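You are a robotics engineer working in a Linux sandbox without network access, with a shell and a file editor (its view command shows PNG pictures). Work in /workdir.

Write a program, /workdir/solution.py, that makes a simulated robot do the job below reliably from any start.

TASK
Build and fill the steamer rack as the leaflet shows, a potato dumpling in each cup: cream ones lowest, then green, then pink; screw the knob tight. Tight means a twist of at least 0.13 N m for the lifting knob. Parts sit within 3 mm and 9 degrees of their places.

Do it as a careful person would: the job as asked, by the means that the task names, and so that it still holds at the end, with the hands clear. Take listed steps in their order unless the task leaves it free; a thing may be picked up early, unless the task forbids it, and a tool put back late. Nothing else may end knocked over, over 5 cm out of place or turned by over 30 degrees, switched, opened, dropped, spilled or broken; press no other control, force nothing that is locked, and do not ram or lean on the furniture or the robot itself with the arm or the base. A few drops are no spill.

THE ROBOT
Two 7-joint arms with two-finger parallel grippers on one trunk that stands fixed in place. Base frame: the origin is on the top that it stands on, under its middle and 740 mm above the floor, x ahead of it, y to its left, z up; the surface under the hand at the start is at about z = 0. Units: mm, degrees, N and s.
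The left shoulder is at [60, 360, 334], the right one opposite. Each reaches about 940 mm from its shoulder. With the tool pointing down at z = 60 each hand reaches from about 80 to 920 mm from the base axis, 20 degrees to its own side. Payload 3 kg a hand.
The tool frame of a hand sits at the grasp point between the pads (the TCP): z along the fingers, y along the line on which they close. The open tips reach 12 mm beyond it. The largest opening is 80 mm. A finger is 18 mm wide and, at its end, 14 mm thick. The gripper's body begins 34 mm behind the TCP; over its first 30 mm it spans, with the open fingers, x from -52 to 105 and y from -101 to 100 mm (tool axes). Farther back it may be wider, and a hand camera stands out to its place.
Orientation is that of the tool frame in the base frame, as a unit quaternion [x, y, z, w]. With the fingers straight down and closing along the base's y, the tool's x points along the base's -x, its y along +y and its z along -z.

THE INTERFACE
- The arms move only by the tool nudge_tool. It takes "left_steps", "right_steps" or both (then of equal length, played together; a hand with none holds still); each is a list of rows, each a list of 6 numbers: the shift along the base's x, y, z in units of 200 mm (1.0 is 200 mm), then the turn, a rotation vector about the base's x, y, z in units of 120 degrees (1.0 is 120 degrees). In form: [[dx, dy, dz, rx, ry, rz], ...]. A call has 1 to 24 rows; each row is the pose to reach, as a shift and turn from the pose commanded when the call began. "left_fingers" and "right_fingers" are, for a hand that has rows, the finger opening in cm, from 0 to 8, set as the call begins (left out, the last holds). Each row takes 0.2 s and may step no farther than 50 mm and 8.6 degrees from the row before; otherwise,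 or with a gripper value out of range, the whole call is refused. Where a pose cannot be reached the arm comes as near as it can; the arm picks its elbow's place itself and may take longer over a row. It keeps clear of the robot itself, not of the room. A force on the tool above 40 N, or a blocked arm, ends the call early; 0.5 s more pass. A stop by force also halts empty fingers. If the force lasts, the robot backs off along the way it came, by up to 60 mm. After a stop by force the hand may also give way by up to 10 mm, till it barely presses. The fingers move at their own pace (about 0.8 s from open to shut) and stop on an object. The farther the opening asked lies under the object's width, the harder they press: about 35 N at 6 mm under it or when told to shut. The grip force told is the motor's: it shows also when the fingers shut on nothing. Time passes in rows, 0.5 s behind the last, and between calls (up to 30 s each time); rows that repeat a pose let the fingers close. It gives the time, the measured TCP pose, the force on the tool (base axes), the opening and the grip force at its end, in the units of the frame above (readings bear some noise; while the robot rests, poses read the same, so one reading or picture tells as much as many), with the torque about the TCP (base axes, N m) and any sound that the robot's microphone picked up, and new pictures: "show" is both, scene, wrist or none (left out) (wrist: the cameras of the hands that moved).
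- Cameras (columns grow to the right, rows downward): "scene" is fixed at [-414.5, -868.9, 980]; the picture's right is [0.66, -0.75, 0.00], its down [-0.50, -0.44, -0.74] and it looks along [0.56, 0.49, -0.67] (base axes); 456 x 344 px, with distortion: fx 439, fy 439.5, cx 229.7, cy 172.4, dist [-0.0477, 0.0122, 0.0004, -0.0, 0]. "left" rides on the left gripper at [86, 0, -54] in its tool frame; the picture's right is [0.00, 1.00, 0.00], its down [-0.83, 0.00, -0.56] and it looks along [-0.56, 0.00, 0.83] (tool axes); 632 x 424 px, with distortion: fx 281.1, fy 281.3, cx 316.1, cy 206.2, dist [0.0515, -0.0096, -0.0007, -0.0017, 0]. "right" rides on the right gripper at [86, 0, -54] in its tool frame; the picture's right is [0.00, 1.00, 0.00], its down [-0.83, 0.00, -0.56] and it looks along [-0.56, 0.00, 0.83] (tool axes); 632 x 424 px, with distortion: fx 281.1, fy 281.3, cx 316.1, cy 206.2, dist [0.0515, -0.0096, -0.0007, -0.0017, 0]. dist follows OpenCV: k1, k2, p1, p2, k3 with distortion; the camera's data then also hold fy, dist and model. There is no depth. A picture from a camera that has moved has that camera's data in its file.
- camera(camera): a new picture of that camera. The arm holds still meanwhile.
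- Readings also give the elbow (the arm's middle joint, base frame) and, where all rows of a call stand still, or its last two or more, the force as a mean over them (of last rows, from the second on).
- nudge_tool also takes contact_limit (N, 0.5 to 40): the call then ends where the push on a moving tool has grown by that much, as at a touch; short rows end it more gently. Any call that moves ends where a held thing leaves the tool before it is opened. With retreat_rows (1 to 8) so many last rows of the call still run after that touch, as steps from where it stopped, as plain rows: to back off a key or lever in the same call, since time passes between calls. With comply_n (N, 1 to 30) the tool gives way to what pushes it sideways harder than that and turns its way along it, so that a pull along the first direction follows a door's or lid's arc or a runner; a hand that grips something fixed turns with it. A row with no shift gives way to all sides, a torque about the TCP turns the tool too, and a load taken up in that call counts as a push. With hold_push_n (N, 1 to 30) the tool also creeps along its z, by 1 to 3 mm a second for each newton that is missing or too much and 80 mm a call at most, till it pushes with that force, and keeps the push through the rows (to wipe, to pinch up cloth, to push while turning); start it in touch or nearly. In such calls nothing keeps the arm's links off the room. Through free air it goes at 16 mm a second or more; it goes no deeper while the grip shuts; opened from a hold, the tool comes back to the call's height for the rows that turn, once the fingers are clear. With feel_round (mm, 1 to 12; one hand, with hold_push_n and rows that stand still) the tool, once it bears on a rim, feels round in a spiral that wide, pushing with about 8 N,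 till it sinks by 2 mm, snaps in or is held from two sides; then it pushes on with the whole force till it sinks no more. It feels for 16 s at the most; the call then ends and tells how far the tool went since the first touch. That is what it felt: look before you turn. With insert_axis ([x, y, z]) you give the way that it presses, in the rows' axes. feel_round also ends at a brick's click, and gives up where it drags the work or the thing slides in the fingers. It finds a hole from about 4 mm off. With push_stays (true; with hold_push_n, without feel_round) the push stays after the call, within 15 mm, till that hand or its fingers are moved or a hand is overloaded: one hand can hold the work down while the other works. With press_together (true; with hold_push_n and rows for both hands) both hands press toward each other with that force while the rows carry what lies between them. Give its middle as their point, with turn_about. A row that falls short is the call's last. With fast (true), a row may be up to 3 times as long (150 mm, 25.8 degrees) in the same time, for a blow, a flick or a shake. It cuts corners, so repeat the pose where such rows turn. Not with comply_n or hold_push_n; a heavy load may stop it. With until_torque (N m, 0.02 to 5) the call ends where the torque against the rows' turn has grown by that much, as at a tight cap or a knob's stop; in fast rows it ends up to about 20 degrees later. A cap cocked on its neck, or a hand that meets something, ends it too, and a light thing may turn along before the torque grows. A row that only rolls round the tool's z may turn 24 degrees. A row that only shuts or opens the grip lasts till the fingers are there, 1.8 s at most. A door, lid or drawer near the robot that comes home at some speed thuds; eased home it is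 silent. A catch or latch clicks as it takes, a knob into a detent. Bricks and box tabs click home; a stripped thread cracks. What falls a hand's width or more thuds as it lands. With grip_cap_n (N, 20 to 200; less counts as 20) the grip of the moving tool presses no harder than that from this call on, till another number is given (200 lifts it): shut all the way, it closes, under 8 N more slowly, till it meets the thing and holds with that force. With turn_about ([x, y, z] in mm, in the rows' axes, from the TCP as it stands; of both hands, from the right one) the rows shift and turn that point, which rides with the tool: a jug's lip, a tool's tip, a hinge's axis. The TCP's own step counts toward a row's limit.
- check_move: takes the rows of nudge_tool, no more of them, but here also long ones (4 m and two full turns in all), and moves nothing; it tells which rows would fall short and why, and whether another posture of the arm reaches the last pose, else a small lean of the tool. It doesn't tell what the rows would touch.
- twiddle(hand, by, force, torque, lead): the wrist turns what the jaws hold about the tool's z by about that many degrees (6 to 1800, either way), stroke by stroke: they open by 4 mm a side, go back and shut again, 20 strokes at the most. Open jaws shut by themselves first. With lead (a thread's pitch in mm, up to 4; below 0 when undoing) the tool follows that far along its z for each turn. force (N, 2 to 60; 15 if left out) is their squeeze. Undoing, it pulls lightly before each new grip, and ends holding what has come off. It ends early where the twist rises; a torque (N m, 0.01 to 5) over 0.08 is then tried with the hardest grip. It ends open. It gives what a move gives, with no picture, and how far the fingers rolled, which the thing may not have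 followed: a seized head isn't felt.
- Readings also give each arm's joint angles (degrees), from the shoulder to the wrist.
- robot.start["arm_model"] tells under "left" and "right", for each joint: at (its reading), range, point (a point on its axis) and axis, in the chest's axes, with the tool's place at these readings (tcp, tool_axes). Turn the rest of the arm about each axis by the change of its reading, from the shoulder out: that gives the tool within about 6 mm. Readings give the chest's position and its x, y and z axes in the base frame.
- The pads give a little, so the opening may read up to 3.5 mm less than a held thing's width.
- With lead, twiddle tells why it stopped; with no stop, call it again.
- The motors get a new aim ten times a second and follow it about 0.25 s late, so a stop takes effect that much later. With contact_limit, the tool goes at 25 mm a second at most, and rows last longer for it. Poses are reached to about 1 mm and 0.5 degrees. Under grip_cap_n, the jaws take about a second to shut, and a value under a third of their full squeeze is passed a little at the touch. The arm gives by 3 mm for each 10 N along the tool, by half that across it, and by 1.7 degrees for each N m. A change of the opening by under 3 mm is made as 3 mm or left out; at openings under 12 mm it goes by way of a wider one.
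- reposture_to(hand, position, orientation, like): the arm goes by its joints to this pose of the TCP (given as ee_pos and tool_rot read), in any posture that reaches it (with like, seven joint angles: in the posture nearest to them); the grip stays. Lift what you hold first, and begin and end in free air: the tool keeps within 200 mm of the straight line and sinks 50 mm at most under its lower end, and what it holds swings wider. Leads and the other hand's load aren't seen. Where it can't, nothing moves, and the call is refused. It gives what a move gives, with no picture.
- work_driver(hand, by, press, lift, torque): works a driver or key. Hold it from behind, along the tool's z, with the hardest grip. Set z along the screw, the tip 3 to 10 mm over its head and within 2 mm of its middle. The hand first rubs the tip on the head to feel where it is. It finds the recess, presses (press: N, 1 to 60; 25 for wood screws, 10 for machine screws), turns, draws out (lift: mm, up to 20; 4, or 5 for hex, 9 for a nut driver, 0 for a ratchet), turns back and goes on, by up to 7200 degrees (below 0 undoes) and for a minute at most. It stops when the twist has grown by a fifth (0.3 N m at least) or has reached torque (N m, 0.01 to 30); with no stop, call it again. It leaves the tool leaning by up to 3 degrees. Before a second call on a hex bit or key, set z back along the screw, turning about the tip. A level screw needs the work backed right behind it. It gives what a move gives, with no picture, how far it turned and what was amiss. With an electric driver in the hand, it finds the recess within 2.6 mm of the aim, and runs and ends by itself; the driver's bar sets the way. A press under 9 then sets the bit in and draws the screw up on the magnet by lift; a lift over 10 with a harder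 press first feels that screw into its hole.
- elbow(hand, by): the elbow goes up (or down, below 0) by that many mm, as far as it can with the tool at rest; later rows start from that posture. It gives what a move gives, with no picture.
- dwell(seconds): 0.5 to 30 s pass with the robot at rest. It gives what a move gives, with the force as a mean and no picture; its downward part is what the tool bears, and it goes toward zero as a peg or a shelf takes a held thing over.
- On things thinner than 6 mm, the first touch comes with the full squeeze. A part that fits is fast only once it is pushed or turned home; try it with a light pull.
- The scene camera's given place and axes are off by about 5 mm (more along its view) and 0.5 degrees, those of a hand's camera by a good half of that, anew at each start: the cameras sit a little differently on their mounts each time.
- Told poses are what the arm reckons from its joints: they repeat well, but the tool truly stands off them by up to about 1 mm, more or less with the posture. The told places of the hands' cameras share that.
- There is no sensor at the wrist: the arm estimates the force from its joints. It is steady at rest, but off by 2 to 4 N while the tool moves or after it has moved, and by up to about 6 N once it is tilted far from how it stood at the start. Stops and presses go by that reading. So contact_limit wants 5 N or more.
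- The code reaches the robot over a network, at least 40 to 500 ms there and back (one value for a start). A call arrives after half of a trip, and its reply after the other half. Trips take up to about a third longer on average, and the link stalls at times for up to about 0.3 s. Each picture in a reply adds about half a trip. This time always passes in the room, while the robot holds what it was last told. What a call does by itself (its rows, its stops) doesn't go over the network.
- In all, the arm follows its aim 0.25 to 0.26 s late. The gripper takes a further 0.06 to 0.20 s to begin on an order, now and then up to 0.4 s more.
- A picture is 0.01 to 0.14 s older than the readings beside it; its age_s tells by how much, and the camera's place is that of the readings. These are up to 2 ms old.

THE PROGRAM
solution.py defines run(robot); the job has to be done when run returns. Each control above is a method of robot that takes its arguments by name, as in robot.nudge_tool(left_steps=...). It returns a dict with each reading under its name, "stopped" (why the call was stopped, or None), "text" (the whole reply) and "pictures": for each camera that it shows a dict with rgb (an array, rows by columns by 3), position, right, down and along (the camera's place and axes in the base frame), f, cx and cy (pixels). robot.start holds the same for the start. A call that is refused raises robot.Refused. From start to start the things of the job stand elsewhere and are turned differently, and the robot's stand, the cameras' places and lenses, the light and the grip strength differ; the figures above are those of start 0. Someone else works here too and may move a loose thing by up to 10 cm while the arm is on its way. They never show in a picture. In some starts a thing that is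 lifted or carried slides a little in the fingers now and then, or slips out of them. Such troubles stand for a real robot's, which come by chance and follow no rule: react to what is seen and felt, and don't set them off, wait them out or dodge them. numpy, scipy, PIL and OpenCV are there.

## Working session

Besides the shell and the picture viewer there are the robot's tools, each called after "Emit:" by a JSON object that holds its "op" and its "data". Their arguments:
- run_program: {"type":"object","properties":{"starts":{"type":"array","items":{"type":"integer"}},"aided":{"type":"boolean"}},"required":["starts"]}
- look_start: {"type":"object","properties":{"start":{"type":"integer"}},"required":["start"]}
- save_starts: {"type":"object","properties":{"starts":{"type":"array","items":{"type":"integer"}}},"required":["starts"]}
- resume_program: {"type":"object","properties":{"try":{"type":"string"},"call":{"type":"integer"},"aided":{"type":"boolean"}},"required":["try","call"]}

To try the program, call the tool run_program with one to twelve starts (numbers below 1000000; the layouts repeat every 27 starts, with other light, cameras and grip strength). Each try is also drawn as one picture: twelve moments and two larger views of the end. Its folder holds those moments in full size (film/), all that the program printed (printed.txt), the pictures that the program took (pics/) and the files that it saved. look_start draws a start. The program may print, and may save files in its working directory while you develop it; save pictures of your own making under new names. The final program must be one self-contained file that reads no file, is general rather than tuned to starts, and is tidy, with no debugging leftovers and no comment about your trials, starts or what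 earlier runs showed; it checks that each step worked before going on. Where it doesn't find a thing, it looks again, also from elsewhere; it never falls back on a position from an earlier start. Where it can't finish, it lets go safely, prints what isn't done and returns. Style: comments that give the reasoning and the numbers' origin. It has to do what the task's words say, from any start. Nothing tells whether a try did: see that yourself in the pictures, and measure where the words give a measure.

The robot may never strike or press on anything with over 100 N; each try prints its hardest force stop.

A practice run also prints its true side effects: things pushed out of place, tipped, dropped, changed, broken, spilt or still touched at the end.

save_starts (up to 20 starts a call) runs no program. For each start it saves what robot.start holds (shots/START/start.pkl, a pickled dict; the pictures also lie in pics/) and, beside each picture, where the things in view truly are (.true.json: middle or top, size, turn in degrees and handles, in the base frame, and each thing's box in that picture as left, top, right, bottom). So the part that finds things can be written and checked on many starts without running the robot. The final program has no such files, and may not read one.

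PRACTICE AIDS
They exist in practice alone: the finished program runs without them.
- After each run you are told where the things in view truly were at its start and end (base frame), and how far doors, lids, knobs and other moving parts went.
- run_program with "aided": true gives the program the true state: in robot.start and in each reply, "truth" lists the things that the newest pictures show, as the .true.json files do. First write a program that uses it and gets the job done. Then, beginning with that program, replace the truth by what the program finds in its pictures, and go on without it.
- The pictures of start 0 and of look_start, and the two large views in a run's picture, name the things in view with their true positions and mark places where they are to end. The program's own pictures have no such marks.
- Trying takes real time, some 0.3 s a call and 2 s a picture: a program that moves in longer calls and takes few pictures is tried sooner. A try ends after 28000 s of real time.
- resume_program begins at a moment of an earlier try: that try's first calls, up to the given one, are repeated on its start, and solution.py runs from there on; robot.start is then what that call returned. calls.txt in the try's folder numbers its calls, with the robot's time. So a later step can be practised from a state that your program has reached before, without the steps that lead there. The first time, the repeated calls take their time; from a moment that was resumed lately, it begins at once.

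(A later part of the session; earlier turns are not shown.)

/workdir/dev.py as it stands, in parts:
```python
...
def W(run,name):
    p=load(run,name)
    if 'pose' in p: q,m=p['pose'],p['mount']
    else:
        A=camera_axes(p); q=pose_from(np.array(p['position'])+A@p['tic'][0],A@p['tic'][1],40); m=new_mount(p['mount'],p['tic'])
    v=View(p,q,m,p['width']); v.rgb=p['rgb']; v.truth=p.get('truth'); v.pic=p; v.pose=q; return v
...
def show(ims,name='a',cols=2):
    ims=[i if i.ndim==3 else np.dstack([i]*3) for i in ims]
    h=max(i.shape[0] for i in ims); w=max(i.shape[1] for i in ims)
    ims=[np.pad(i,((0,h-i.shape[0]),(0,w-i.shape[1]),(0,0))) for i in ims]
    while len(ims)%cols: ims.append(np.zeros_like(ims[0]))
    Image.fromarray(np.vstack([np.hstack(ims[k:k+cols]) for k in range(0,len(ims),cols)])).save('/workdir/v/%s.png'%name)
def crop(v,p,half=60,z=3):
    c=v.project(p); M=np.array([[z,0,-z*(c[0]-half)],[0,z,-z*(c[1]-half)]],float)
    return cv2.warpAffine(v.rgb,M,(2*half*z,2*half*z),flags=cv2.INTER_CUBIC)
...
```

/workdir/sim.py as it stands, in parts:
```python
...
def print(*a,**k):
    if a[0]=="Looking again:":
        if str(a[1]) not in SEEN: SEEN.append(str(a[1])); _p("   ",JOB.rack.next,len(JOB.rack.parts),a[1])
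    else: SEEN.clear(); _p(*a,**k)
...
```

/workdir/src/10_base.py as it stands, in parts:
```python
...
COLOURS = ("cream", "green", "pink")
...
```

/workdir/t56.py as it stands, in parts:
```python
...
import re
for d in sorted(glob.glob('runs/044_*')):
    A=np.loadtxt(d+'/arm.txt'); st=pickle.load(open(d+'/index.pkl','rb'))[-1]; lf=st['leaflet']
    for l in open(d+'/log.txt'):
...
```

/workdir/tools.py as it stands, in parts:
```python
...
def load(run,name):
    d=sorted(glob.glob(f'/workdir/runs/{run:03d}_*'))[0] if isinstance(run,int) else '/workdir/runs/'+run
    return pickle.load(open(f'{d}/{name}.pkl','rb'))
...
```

```bash
cd /workdir; cat t36.py; ls runs | tail -40 | tr '\n' ' '; cat ex22.py
```

```text
import glob,re,os,numpy as np
for d in sorted(glob.glob('runs/0[23]*')+glob.glob('runs/04*')):
    n=int(d[5:8])
    if n not in (22,28,31,32,35,36) and n<42: continue
    f=d+'/log.txt' if os.path.exists(d+'/log.txt') else d+'/printed.txt'
    if not os.path.exists(f): continue
    L=open(f).read().split('\n'); step=''; steps=0; out=[]
    A=np.loadtxt(d+'/arm.txt') if os.path.exists(d+'/arm.txt') else None
    for l in L:
        if l.startswith('#'): step=l.split()[2]; steps+=1
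        m=re.match(r'\s*! (\d+) (\w+) ([\d.]+) (.*)',l)
        if m and ('held thing' in m[4] or 'thud' in m[4]):
            c=int(m[1]); s=''
            if A is not None:
                i=np.flatnonzero(A[:,0]==c)
                if len(i): i=i[0]; s='z %.0f->%.0f dxy %.0f w %.1f->%.1f'%(A[i-1,4],A[i,4],np.hypot(*(A[i,2:4]-A[i-1,2:4])),A[i-1,19],A[i,19])
            row=re.search(r'row (\d+)',m[4])
            out.append('   %s call %d %s %s %s'%(step,c,'row '+row[1] if row else '', 'thud' if 'thud' in m[4] else '',s))
    print(d[5:],steps,'steps'); 
    for o in out:
        if not any(k in o for k in ('cream','green','pink')) or 'thud' in o or n>=35: print(o)
041_start53 041_start54 041_start58 041_start59 041_start60 041_start64 041_start80 041_start88 042_start101 042_start102 042_start103 042_start104 042_start105 042_start106 042_start93 042_start94 042_start96 042_start97 042_start98 042_start99 043_start109 043_start111 043_start112 043_start113 043_start115 043_start119 043_start122 043_start124 043_start127 043_start128 043_start132 043_start134 044_start109 044_start122 044_start128 044_start54 044_start58 044_start59 044_start60 044_start64 NAMES=dict(tube='tube',knob='knob',lid='cover',cream='plain',green='spinach',pink='beet')
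def run(robot):
    robot=Counted(robot); rng=np.random.default_rng(int(abs(robot.start['left_ee_pos'][0])*10))
    job=Job(robot); H=job.hand; job.prepare(); cases=[]
    def entry(truth,kind,near,r):
        c=[t for t in truth or [] if NAMES[kind] in t['name'] and apart(t['centre'],near)<r
           and all(apart(t['centre'],o.at)>9 for o in job.things if o.kind==kind)]
        return min(c,key=lambda t:apart(t['centre'],near)) if c else None
    def locate(kind,near):
        t=entry(robot.camera(camera='right')['truth'],kind,near,400) or entry(robot.camera(camera='scene')['truth'],kind,near,600)
        for d,z,way in ((0,260,0),(110,200,0),(110,200,120),(110,200,240)):
            if t: break
            p=near+d*heading(way)
            try: job.travel(job.eye_at(at_height(p,z),-34))
            except Trouble: continue
            t=entry(robot.camera(camera='right')['truth'],kind,near,400)
        return t
    def drop(thing,low=False):
        kind=thing.kind; room=job.room()
        for _ in range(300):
            spot=at_height(SHOULDER,0)+rng.uniform(300,620)*heading(rng.uniform(-35,80))
            if on_table(spot) and room.gap((spot+14*UP)[None],150)[0]>(75 if kind=='lid' else 40): break
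        pitch=np.clip(H.pose[4]+(rng.choice([-1,1])*rng.uniform(45,75) if low else rng.uniform(-25,25)),-55,25)
        h=rng.uniform(38,45) if low else rng.uniform(50,225)
        q,m=best_of(poses_for(at_height(spot,h),TCP,YAWS,pitch),room,hand_points(60),10)
        tip=pitch-H.pose[4]
        job.travel(q); H.fingers(60); job.hold=None; job.wide=60
        H.go(lifted(H.pose,60)); robot.dwell(seconds=2)
        t=locate(kind,spot)
        if t is None: log('lost',kind); return None
        at=at_height(t['centre'],max(t['foot_top_z'][0],0)); pics=[]
        thing.at=at; job.things.append(thing)
        for pitch,dist,turn in ((-34,150,0),(0,130,0),(0,130,90)):
            try:
                if turn: q=best_of(poses_for(at+14*UP,H.in_sight(dist),q[3]+np.array([-110,-90,-70,70,90,110]),pitch),job.room(),hand_points(60),0,20)[0]
                else: q=job.eye_at(at+14*UP,pitch,dist)
                job.travel(q); v=H.look(); pics.append(v.name)
                t=next((e for e in v.truth if e['name']==t['name'] and apart(e['centre'],t['centre'])<15),t)
            except Trouble as e: log('trouble',e)
        cases.append(dict(kind=kind,truth=t,pics=pics,h=h)); thing.at=at_height(t['centre'],at[2])
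        log('D',kind,int(h),int(tip),'rolled',int(apart(spot,at)),t['centre'],t['size'],t['yaw'],t['tilt'],pics)
        return t
    def grab(thing):
        job.open_to(56)
        g,m=job.plan_part(thing,[(0,17.0,0.0),(-25,18.0,0.0)])
        if m<2 or thing.at[2]>2: raise Trouble('no room')
        job.travel(lifted(g,32),32); H.go(g,stride=6,contact_limit=12); H.fingers(0)
        job.things.remove(thing); job.hold=Hold(thing,H.pose[:3],axes_of(H.pose),thing.at,np.eye(3)); H.go(lifted(H.pose,35),stride=10)
    def survey():
        pics=[]
        for x,yaw,pitch in ((390,0,-38),(560,10,-38)):
            for y in [-430,-130,170] if H.pose[1]<-130 else [170,-130,-430]:
                try: job.travel(H.aimed_at([x,y,0],425,yaw,pitch)); pics.append(H.look().name)
                except Trouble as e: log('trouble',e)
        cases.append(dict(kind='survey',pics=pics,things=[(t.kind,t.at.copy()) for t in job.things],post=job.rack.post,leaflet=job.leaflet,board=job.board,table=job.table))
    for rep in range(4):
        for thing in [t for t in job.things if t.kind=='knob']+[t for t in job.things if t.kind=='tube'][:3 if rep<1 else 1]:
            try: grab(thing); drop(thing,rep==3 and thing.kind=='knob')
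            except Trouble as e: log('trouble',e); H.fingers(56); job.hold=None; H.follow([lifted(H.pose,50)])
        survey(); H.unwind(job.room())
    for n,d in enumerate([t for t in job.things if t.kind in COLOURS][:9]):
        try:
            pitch=max((-45,14,-25) if n%2 else (-25,-35),key=lambda p:min(job.plan_grip(d,p)[1],3))
            job.take(d,job.hover(d,lambda:job.plan_grip(d,pitch))); drop(d,n%2)
        except Trouble as e: log('trouble',e); H.fingers(56); job.hold=None; H.follow([lifted(H.pose,50)])
    try: job.take_part('lid'); drop(job.hold.thing)
    except Trouble as e: log('trouble',e); H.fingers(56); job.hold=None; H.follow([lifted(H.pose,50)])
    survey()
    pickle.dump(cases,open('index.pkl','wb'))
```

```bash
cd /workdir; cat sim.py; cat t47.py; cat tools.py
```

```text
import sys,time
exec(open('dev.py').read())
import builtins
LOG=[]
def say(*a): LOG.append(a)
def mark(j): pass
_p=print; SEEN=[]
def print(*a,**k):
    if a[0]=="Looking again:":
        if str(a[1]) not in SEEN: SEEN.append(str(a[1])); _p("   ",JOB.rack.next,len(JOB.rack.parts),a[1])
    else: SEEN.clear(); _p(*a,**k)
class Dummy:
    def tints(s,t): return None
class Rob:
    class Refused(Exception): pass
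    def twiddle(s,**k): return {"stopped":"twist","fingers rolled":2000,"strokes":1}
class SimHand(Hand):
    def steady_grip(s): return 2.0
    def __init__(s,job):
        s.job=job; s.mount=np.array([86.2,0,-54.2,-26.9,-26.8,87.2]); s.pose=pose([400,-550,300],0,0); s.opening=80; s.grip=0; s.force=0; s.side='right'; s.worst=[]; s.rows=0
    def note(s,r): return r
    def nudge(s,poses,opening=None,**o):
        poses=np.array(poses); sp=posture(poses)[0]; s.rows+=len(poses)+5
        if sp.min()<0.3: return "sim: out of reach %.1f %s"%(sp.min(),poses[sp.argmin()].round())
        s.worst.append(sp.min()); s.pose=poses[-1]
        if opening is not None: s.opening=opening if opening else {34:24.4,52:35}.get(s.job.wide,10 if s.pose[2]>150 else 23)
        if s.job.hold and s.job.hold.thing.kind=='knob' and 'contact_limit' in o and 170<s.pose[2]<230: return "force"
    def reaches(s,w): return posture(steps_along([s.pose,*w],20))[0].min()>0.4
    def raise_elbow(s): pass
    def unwind(s,r): pass
    def look(s): return Dummy()
def fit_post(v,g,s): return at_height(g,0),JOB.rack.yaw
def fit_cup(v,m,y): return m
def fit_dumpling(v,t,g,c): return g
def find_studs(v,g,r): return [g]
def fit_tray(v,o,a,l=0): return TrayFit(o,a)
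def tube_shows(*a): return True
def fit_rings(v,c,r,p): return c,2
def knob_gap(v,p): return 0.5
class SimJob(Job):
    def __init__(s,st):
        s.robot=Rob(); s.hand=SimHand(s); s.retakes=0; s.table,s.leaflet,s.board=st['table'],st['leaflet'],st['board']
        s.things=[Thing(**t) for t in st['things']]; s.rack=Rack(); s.rack.__dict__.update(st['rack'])
        s.hold,s.taken_at,s.threaded,s.wide,s.goal,s.shunned,s.troubles,s.rack_in_doubt=None,None,False,80,None,[],0,False
    def prepare(s): s.survey(); s.find_post()
    def take_stock(s,v): return True
    def find_rack(s,v): return s.rack.post
    def measure(s,v,t): pass
    def check_hold(s,v): pass
    def find_cup(s,v,c): return s.rack.cups()[c]
    def count_cups(s,v): pass
    def still_holds(s): return True
    def recover(s):
        s.rec=True; Job.recover(s); s.rec=False
    def is_seated(s,k): return not getattr(s,'rec',False) and Job.is_seated(s,k)
def layouts():
    out={}
    for f in sorted(glob.glob('runs/0[234]*/state00.pkl')):
        st=pickle.load(open(f,'rb')); k=int(f.split('start')[1].split('/')[0])%27
        if len(st['things'])==20 and sum(t['kind']=='green' for t in st['things'])==4 and sum(t['kind']=='tray' for t in st['things'])==3 and st['leaflet'] is not None and 'twist' in st['rack'] and not st['rack']['parts']: out[k]=st
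    return out
def shake(job,rng):
    """someone moves the foot or one thing by up to 10 cm"""
    for _ in range(200):
        d=rng.uniform(30,100)*heading(rng.uniform(0,360)); k=rng.integers(len(job.things)+6)
        if k>=len(job.things):
            p=job.rack.post+d; r=Room([c for t in job.things for c in t.columns()]+job.board,job.leaflet)
            if r.gap(p[None],100)[0]>FOOT_R+3: job.rack.move_to(p,rng.uniform(0,90)); return 'foot',d
        else:
            t=job.things[k]; p=t.at+d; r=job.room([t])
            if t.kind in COLOURS and min(apart(p,c) for c in job.board)>30: continue
            if r.gap((p+UP)[None],100)[0]>SHAPES[t.kind][0][0]+2 or t.kind in COLOURS and all(apart(p,o.at)>42 for o in job.things if o is not t): t.at=p; t.yaw+=rng.uniform(0,90); return t.kind,d
if __name__=='__main__':
    L=layouts(); keys=sorted(L); part,parts,seeds=int(sys.argv[1]),int(sys.argv[2]),[int(a) for a in sys.argv[3:]]
    for seed in seeds:
        for k in keys[part::parts]:
            JOB=SimJob(pickle.loads(pickle.dumps(L[k]))); rng=np.random.default_rng(seed*100+k); LOG.clear(); t=time.time()
            moved=[shake(JOB,rng) for _ in range(2 if seed else 0)]
            JOB.work(); JOB.withdraw()
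            m=[a[1].min() for a in LOG if a[0]=='   margins']
            print('layout',k,'seed',seed,[(a[0],a[1][:2].round()) for a in moved if a],'next',JOB.rack.next,'min plan %.1f spare %.1f'%(min(m,default=0),min(JOB.hand.worst)),'aside',sum(a[0]=='   aside' for a in LOG),'stand',sum(a[0]=='   stand' for a in LOG),'rows',JOB.hand.rows,'cpu',int(time.time()-t),flush=True)
exec(open('dev.py').read())
from collections import Counter
for f in sorted(glob.glob('runs/0[34]*/state00.pkl'))[int(sys.argv[1])::2]:
    run=f.split('/')[1]
    if not os.path.exists('runs/%s/003.pkl'%run) or run[:3] not in('032','036','041','042'): continue
    st=pickle.load(open(f,'rb'))
    job=Job.__new__(Job); job.things=[]; job.board=[]; job.rack=Rack(); job.leaflet=None
    views=[W(run,n) for n in ('001','002','003')]
    m=W(run,'007'); mount=np.r_[m.tool_axes.T@(m.eye-m.tcp),Rotation.from_matrix(m.tool_axes.T@m.axes).as_rotvec(degrees=True)]
    for v in views: v.remount(mount)
    job.table=table_tint(views[1])
    ok=job.take_stock(views)
    d={k:job.unseen(k) for k in SHAPES if job.unseen(k)}
    if d or job.leaflet is None: print(run,ok,d,job.leaflet is None)
import pickle, numpy as np, cv2, glob, sys
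def load(run,name):
    d=sorted(glob.glob(f'/workdir/runs/{run:03d}_*'))[0] if isinstance(run,int) else '/workdir/runs/'+run
    return pickle.load(open(f'{d}/{name}.pkl','rb'))
def proj(p,X):
    X=np.asarray(X,float)-p['position']
    z=X@p['along']; x=X@p['right']/z; y=X@p['down']/z
    k1,k2,p1,p2,k3=p['dist']; r2=x*x+y*y; g=1+k1*r2+k2*r2*r2
    xd=x*g+2*p1*x*y+p2*(r2+2*x*x); yd=y*g+p1*(r2+2*y*y)+2*p2*x*y
    return np.stack([p['cx']+p['f']*xd,p['cy']+p['fy']*yd],-1)
def ray(p,uv):
    K=np.array([[p['f'],0,p['cx']],[0,p['fy'],p['cy']],[0,0,1]])
    n=cv2.undistortPoints(np.asarray(uv,float).reshape(-1,1,2),K,np.array(p['dist'],float)).reshape(-1,2)
    return n[:,:1]*p['right']+n[:,1:]*p['down']+p['along']
def onz(p,uv,z):
    d=ray(p,uv); return p['position']+d*((z-p['position'][2])/d[:,2:])
def top(p,c,z,half,res):
    n=int(2*half/res); a=(np.arange(n)-(n-1)/2)*res
    Y,X=np.meshgrid(c[1]-a,c[0]-a)
    uv=proj(p,np.stack([X,Y,np.full_like(X,z)],-1)).astype(np.float32)
    return cv2.remap(p['rgb'],uv[...,0],uv[...,1],cv2.INTER_CUBIC)
def save(name,ims,cols=2,scale=1):
    ims=[cv2.resize(np.ascontiguousarray(i),None,fx=scale,fy=scale,interpolation=cv2.INTER_CUBIC if scale>=1 else cv2.INTER_AREA) for i in ims]
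    ims=[i if i.ndim==3 else np.dstack([i]*3) for i in ims]
    h=max(i.shape[0] for i in ims); w=max(i.shape[1] for i in ims)
    rows=(len(ims)+cols-1)//cols; G=np.zeros((rows*h,cols*w,3),np.uint8)
    for k,i in enumerate(ims): G[k//cols*h:k//cols*h+i.shape[0],k%cols*w:k%cols*w+i.shape[1]]=i
    cv2.imwrite(f'/workdir/v/{name}.png',G[...,::-1])
def plane(p,o,u,v,ur,vr,res,grid=10):
    a=np.arange(ur[0],ur[1],res); b=np.arange(vr[1],vr[0],-res)
    A,B=np.meshgrid(a,b); X=np.array(o,float)+A[...,None]*np.array(u,float)+B[...,None]*np.array(v,float)
    uv=proj(p,X).astype(np.float32); im=cv2.remap(p['rgb'],uv[...,0],uv[...,1],cv2.INTER_CUBIC)
    ov=im.copy()
    for g in range(int(np.ceil(ur[0]/grid))*grid,int(ur[1]),grid):
        x=int(round((g-ur[0])/res)); cv2.line(ov,(x,0),(x,im.shape[0]),(255,255,0),1)
    for g in range(int(np.ceil(vr[0]/grid))*grid,int(vr[1]),grid):
        y=int(round((vr[1]-g)/res)); cv2.line(ov,(0,y),(im.shape[1],y),(255,255,0),1)
    im=cv2.addWeighted(im,0.75,ov,0.25,0)
    for g in range(int(np.ceil(ur[0]/grid))*grid,int(ur[1]),grid):
        cv2.putText(im,str(g),(int(round((g-ur[0])/res))+1,10),0,0.33,(255,0,0),1)
    for g in range(int(np.ceil(vr[0]/grid))*grid,int(vr[1]),grid):
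        cv2.putText(im,str(g),(0,int(round((vr[1]-g)/res))-1),0,0.33,(255,0,0),1)
    return im
def side(p,c,ur,vr,res,grid=10):
    d=np.array([c[0],c[1],0])-p['position']; d[2]=0; d/=np.linalg.norm(d)
    return plane(p,[c[0],c[1],0],[d[1],-d[0],0],[0,0,1],ur,vr,res,grid)
```

```bash
cd /workdir; python t36.py | grep -v "^0[23][0-9]_" | awk '/^04[23]/{p=1} p' | head -120 | cut -c1-90; for r in runs/042_* runs/043_*; do echo -n "$(basename $r): "; grep -h "Looking again" $r/log.txt | sed 's/Looking again: //; s/; the commanded.*//' | cut -c1-48 | uniq -c | sed 's/^ *//' | head -7 | tr '\n' '|'; echo; done
```

```text
042_start101 35 steps
042_start102 33 steps
   pink call 720  thud z 68->225 dxy 98 w 37.4->37.2
042_start103 28 steps
   cream call 172  thud z 68->225 dxy 236 w 37.3->36.8
042_start104 29 steps
042_start105 36 steps
042_start106 34 steps
042_start93 31 steps
042_start94 29 steps
   tray call 71 row 5  z 22->57 dxy 0 w 24.3->0.0
   tray call 153 row 4  z 22->54 dxy 1 w 24.3->0.0
042_start96 24 steps
042_start97 30 steps
042_start98 26 steps
   lid call 706 row 3  z 54->116 dxy 1 w 24.2->0.0
042_start99 27 steps
043_start109 25 steps
043_start111 24 steps
   cream call 241  thud z 225->226 dxy 241 w 37.5->37.0
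043_start112 30 steps
   tray call 69 row 13  z 57->72 dxy 228 w 34.8->0.0
   lid call 721 row 3  z 54->115 dxy 0 w 24.4->0.0
   knob call 798 row 6 thud z 56->178 dxy 0 w 35.1->0.0
043_start113 25 steps
043_start115 53 steps
   cream call 340  thud z 68->225 dxy 136 w 37.3->36.8
   pink call 850  thud z 68->225 dxy 162 w 37.4->37.1
   lid call 924 row 6  z 19->55 dxy 0 w 24.2->0.0
   lid call 987 row 4  z 54->144 dxy 1 w 24.3->0.0
043_start119 26 steps
043_start122 22 steps
043_start124 22 steps
043_start127 41 steps
   lid call 651 row 6 thud z 227->227 dxy 159 w 24.0->0.0
043_start128 22 steps
043_start132 22 steps
043_start134 42 steps
   tray call 64 row 4  z 57->73 dxy 25 w 34.5->0.0
   knob call 882 row 5 thud z 56->165 dxy 1 w 35.0->0.0
044_start109 0 steps
    call 71  thud z 220->220 dxy 0 w 22.8->59.8
    call 100  thud z 224->224 dxy 0 w 22.9->59.9
    call 375  thud z 196->196 dxy 0 w 37.1->60.1
    call 486  thud z 156->156 dxy 1 w 37.4->60.5
    call 604  thud z 189->189 dxy 0 w 36.1->60.1
    call 632  thud z 162->162 dxy 0 w 24.2->60.2
044_start122 0 steps
    call 40  thud z 155->155 dxy 0 w 34.9->60.0
    call 92  thud z 202->202 dxy 0 w 22.6->59.7
    call 195  thud z 127->127 dxy 0 w 37.4->60.4
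    call 363  thud z 161->161 dxy 0 w 37.6->59.5
    call 442  thud z 206->206 dxy 0 w 36.1->60.1
    call 472  thud z 126->126 dxy 0 w 24.4->60.4
044_start128 0 steps
    call 48  thud z 191->191 dxy 0 w 34.8->59.9
    call 75  thud z 132->132 dxy 0 w 22.5->59.5
    call 127  thud z 115->115 dxy 0 w 22.8->59.8
    call 161  thud z 147->147 dxy 0 w 34.8->59.9
    call 212  thud z 131->131 dxy 0 w 35.0->60.1
    call 240  thud z 199->199 dxy 0 w 21.8->59.9
    call 470  thud z 121->121 dxy 0 w 37.8->59.8
    call 600  thud z 161->161 dxy 0 w 37.4->60.5
044_start54 0 steps
    call 38  thud z 214->214 dxy 0 w 35.0->59.8
    call 201  thud z 107->107 dxy 0 w 27.6->59.8
    call 244  thud z 178->178 dxy 0 w 27.6->59.8
    call 289  thud z 225->225 dxy 1 w 37.1->59.8
    call 435  thud z 173->173 dxy 0 w 37.1->59.8
    call 436  thud z 173->234 dxy 0 w 59.8->59.8
    call 614  thud z 111->111 dxy 0 w 36.8->59.8
044_start58 0 steps
    call 50  thud z 188->188 dxy 0 w 35.8->59.9
    call 102  thud z 223->223 dxy 0 w 22.0->60.1
    call 201  thud z 154->154 dxy 0 w 37.2->60.2
    call 324  thud z 158->158 dxy 0 w 37.5->59.5
044_start59 0 steps
    call 42  thud z 191->191 dxy 0 w 35.4->59.4
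    call 139  thud z 124->123 dxy 0 w 22.0->60.0
    call 303  thud z 133->133 dxy 0 w 37.1->60.3
    call 438  thud z 172->172 dxy 0 w 37.4->60.3
    call 577  thud z 211->211 dxy 0 w 37.4->60.6
    call 607  thud z 224->224 dxy 0 w 24.1->60.3
044_start60 0 steps
    call 40  thud z 187->187 dxy 0 w 35.5->59.5
    call 68  thud z 181->181 dxy 0 w 23.0->60.0
    call 93  thud z 123->123 dxy 0 w 23.0->60.0
    call 221  thud z 148->148 dxy 0 w 35.0->60.0
    call 298  thud z 154->154 dxy 0 w 36.2->60.2
    call 401  thud z 153->153 dxy 1 w 37.0->60.0
044_start64 0 steps
    call 40  thud z 220->220 dxy 0 w 35.9->59.9
    call 96  thud z 220->220 dxy 0 w 23.0->59.9
    call 285  thud z 195->195 dxy 0 w 37.3->60.2
    call 362  thud z 142->142 dxy 0 w 37.3->60.2
    call 438  thud z 134->134 dxy 0 w 37.0->60.2
042_start101: 1 no dumpling can be brought to an empty cup|1 the cream dumpling is not where it was|1 a cup is empty again|1 no loose cream dumpling is in sight|1 no dumpling can be brought to an empty cup|1 the knob is not where it was|1 no loose knob is in sight|
042_start102: 2 no dumpling can be brought to an empty cup|1 the pink dumpling is not in the fingers as it wa|1 no dumpling can be brought to an empty cup|1 the knob is not in the fingers as it was|
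042_start103: 1 the rack has been moved|1 the cream dumpling is not in the fingers as it w|1 no dumpling can be brought to an empty cup|
042_start104: 3 no dumpling can be brought to an empty cup|1 the post was not found|
042_start105: 5 no dumpling can be brought to an empty cup|1 there is no room to take the knob|1 the knob is not in the fingers as it was|
042_start106: 1 no dumpling can be brought to an empty cup|1 a cup is empty again|4 no dumpling can be brought to an empty cup|
042_start93: 1 no dumpling can be brought to an empty cup|1 a cup is empty again|3 no dumpling can be brought to an empty cup|
042_start94: 1 a move was cut short: stopped in row 5 (right ha|1 a move was cut short: stopped in row 4 (right ha|1 no dumpling can be brought to an empty cup|
042_start96: 1 no dumpling can be brought to an empty cup|
042_start97: 12 no dumpling can be brought to an empty cup|
042_start98: 1 no dumpling can be brought to an empty cup|1 a move was cut short: stopped in row 3 (right ha|
042_start99: 2 no dumpling can be brought to an empty cup|
043_start109: 1 the hand has no room at the post|
043_start111: 1 the cream dumpling is not in the fingers as it w|
043_start112: 1 a move was cut short: stopped in row 13 (right h|1 the cream dumpling is not in the fingers as it w|1 a move was cut short: stopped in row 3 (right ha|1 a move was cut short: stopped in row 6 (right ha|
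043_start113: 2 the tube is not in the fingers as it was|7 there is no clear way|
043_start115: 1 the knob is not where it was|1 the cream dumpling is not where it was|1 the cream dumpling is not in the fingers as it w|1 the knob is not where it was|1 the pink dumpling is not in the fingers as it wa|1 a move was cut short: stopped in row 6 (right ha|1 a move was cut short: stopped in row 4 (right ha|
043_start119: 1 the tube is not where it was|1 the stud does not show in the hole|
043_start122: 
043_start124: 
043_start127: 1 the rack has been moved|1 a move was cut short: stopped in row 6 (right ha|9 there is no room to take the knob|
043_start128: 
043_start132: 
043_start134: 1 a move was cut short: stopped in row 4 (right ha|1 the pink dumpling is not where it was|1 the knob does not go over the stud|1 a move was cut short: stopped in row 5 (right ha|7 no loose knob is in sight|
```

```bash
cd /workdir; cat > t59.py <<'EOF'
exec(open('dev.py').read())
CASES=[]
for d in sorted(glob.glob('runs/044_*')):
    run=d.split('/')[1]; idx=pickle.load(open(d+'/index.pkl','rb'))
    table=[c for c in idx if c['kind']=='survey'][0]['table']
    for c in idx:
        if c['kind']!='survey': c.update(run=run,table=table); CASES.append(c)
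if __name__=='__main__':
    ims=[]; 
    want=sys.argv[1].split(','); lo,hi=float(sys.argv[2]),float(sys.argv[3]); n=int(sys.argv[4])
    sel=[c for c in CASES if c['kind'] in want and lo<=c['truth']['tilt']<=hi and len(c['pics'])==3][:n]
    for c in sel:
        for p in c['pics']:
            v=W(c['run'],p); im=crop(v,np.array(c['truth']['centre']),60,2).copy()
            cv2.putText(im,'%s %s %d'%(c['run'][9:],p,c['truth']['tilt']),(3,14),0,0.5,(255,255,0),1); ims.append(im)
        print(c['run'],c['kind'],c['truth']['centre'],c['truth']['size'],c['truth']['yaw'],c['truth']['tilt'])
    show(ims,cols=6)
EOF
python t59.py cream,green,pink 170 181 4; cp v/a.png v/b.png; python t59.py cream,green,pink 20 160 8
```

```text
044_start109 pink [555.0, 13.0, 15.0] [40.0, 38.0, 29.0] 53.0 180
044_start109 green [615.0, 120.0, 15.0] [40.0, 38.0, 29.0] 92.0 180
044_start122 pink [464.0, -483.0, 15.0] [40.0, 38.0, 29.0] -119.0 180
044_start122 cream [404.0, -630.0, 15.0] [40.0, 38.0, 29.0] -126.0 180
044_start109 cream [513.0, -498.0, 19.0] [40.0, 38.0, 29.0] -92.0 85
044_start128 pink [220.0, 24.0, 22.0] [40.0, 38.0, 29.0] 147.0 130
044_start128 green [457.0, -132.0, 19.0] [40.0, 38.0, 29.0] 101.0 66
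044_start54 pink [510.0, -114.0, 19.0] [40.0, 38.0, 29.0] 58.0 66
044_start54 pink [341.0, -10.0, 18.0] [40.0, 38.0, 29.0] -91.0 134
044_start54 pink [533.0, -555.0, 18.0] [40.0, 38.0, 29.0] -85.0 105
044_start58 pink [370.0, -294.0, 19.0] [40.0, 38.0, 29.0] 107.0 105
044_start58 green [372.0, -645.0, 18.0] [40.0, 38.0, 29.0] -17.0 33
```

View /workdir/v/b.png

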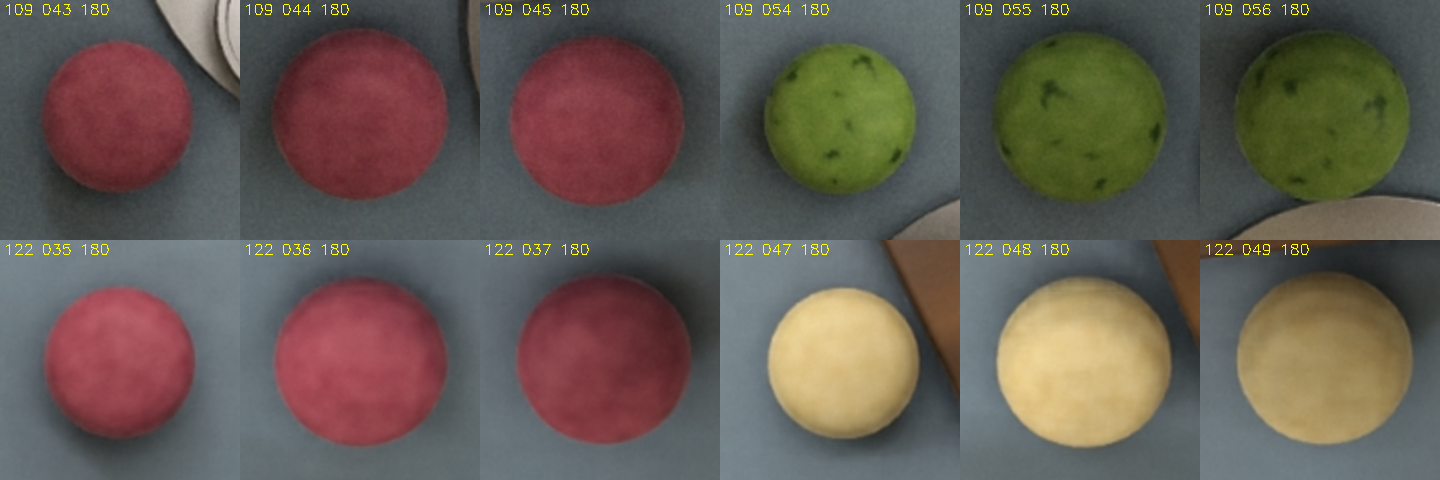

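View /workdir/v/a.png

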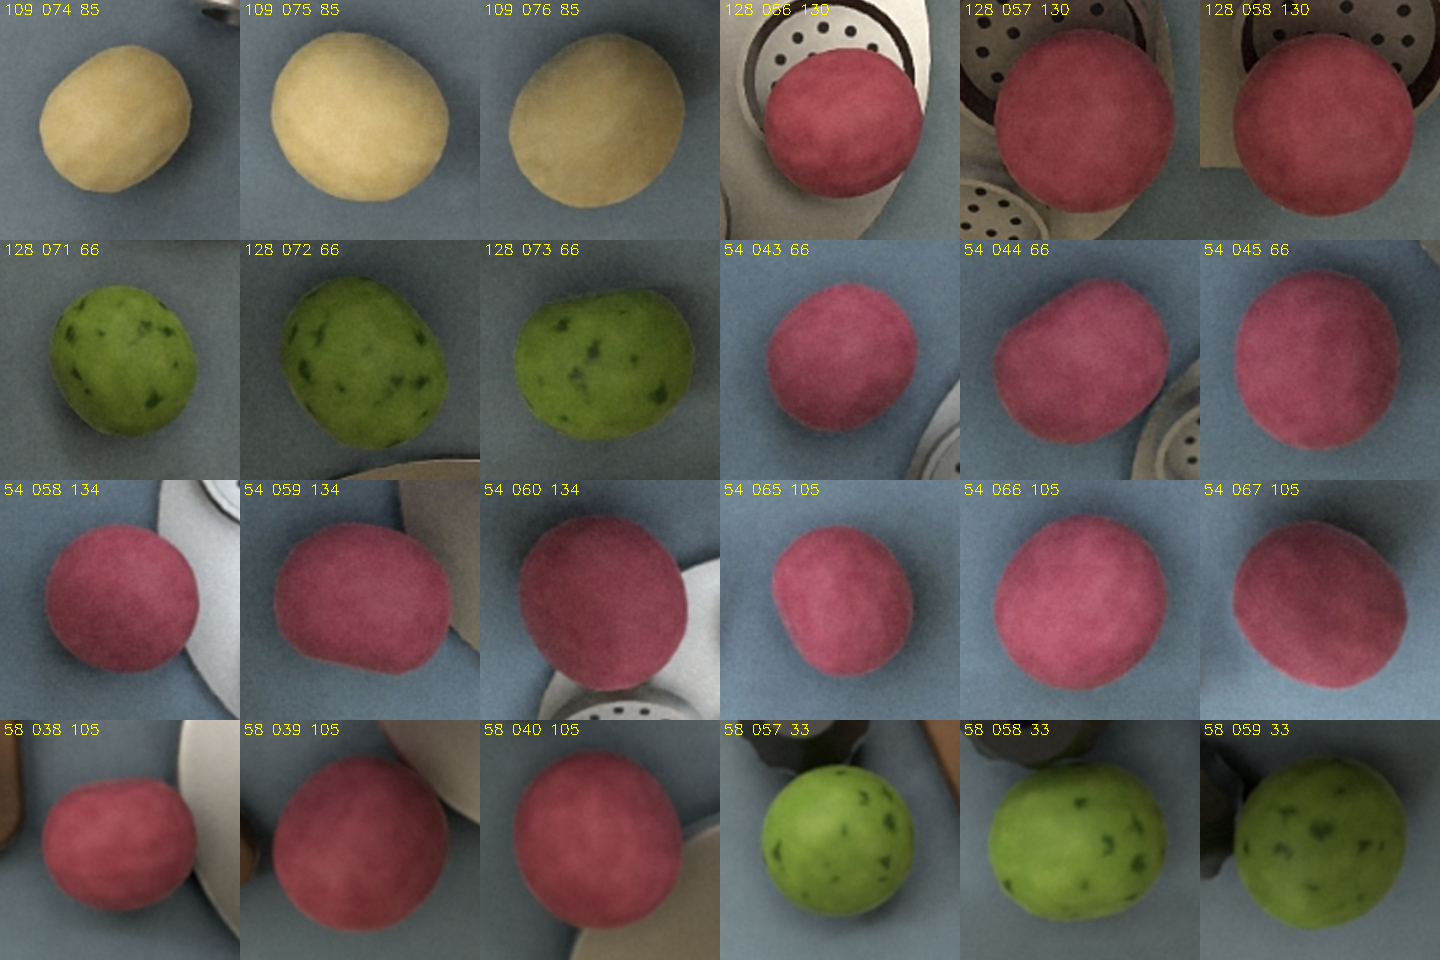

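```bash
cd /workdir; python t59.py knob 0 181 8; cp v/a.png v/b.png; python t59.py tube 0 181 8; python - <<'EOF'
exec(open('/workdir/t59.py').read().split("if __name__")[0])
from collections import Counter
print(Counter((c['kind'] if c['kind'] not in COLOURS else 'd',c['truth']['tilt'],len(c['pics'])) for c in CASES))
EOF
```

```text
044_start128 knob [431.0, -608.0, 14.0] [36.0, 36.0, 28.0] -24.0 180
044_start128 knob [588.0, -289.0, 14.0] [36.0, 36.0, 28.0] -30.0 180
044_start128 knob [195.0, -105.0, 17.0] [36.0, 36.0, 28.0] 69.0 90
044_start128 knob [602.0, -652.0, 16.0] [36.0, 36.0, 28.0] 1.0 58
044_start109 tube [585.0, -505.0, 11.0] [23.0, 22.0, 28.0] -94.0 90
044_start109 tube [576.0, -231.0, 11.0] [23.0, 22.0, 28.0] 170.0 90
044_start109 tube [517.0, -445.0, 11.0] [23.0, 22.0, 28.0] -160.0 90
044_start122 tube [556.0, -226.0, 14.0] [23.0, 22.0, 28.0] 174.0 0
044_start128 tube [536.0, -146.0, 14.0] [23.0, 22.0, 28.0] -155.0 0
044_start128 tube [659.0, -394.0, 14.0] [23.0, 22.0, 28.0] -135.0 0
044_start128 tube [532.0, -133.0, 14.0] [23.0, 22.0, 28.0] -152.0 0
044_start54 tube [500.0, -436.0, 11.0] [23.0, 22.0, 28.0] 5.0 90
Counter({('d', 0, 3): 21, ('d', 180, 3): 14, ('tube', 90, 3): 9, ('tube', 0, 3): 4, ('tube', 90, 2): 3, ('d', 66, 3): 3, ('d', 134, 3): 3, ('d', 85, 3): 2, ('knob', 180, 3): 2, ('tube', 90, 0): 2, ('d', 66, 2): 2, ('d', 0, 2): 2, ('d', 105, 3): 2, ('d', 0, 1): 1, ('d', 180, 2): 1, ('knob', 90, 3): 1, ('knob', 58, 3): 1, ('d', 130, 3): 1, ('d', 86, 2): 1, ('lid', 0, 3): 1, ('d', 33, 3): 1, ('tube', 0, 2): 1, ('d', 97, 3): 1, ('d', 132, 3): 1})
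```

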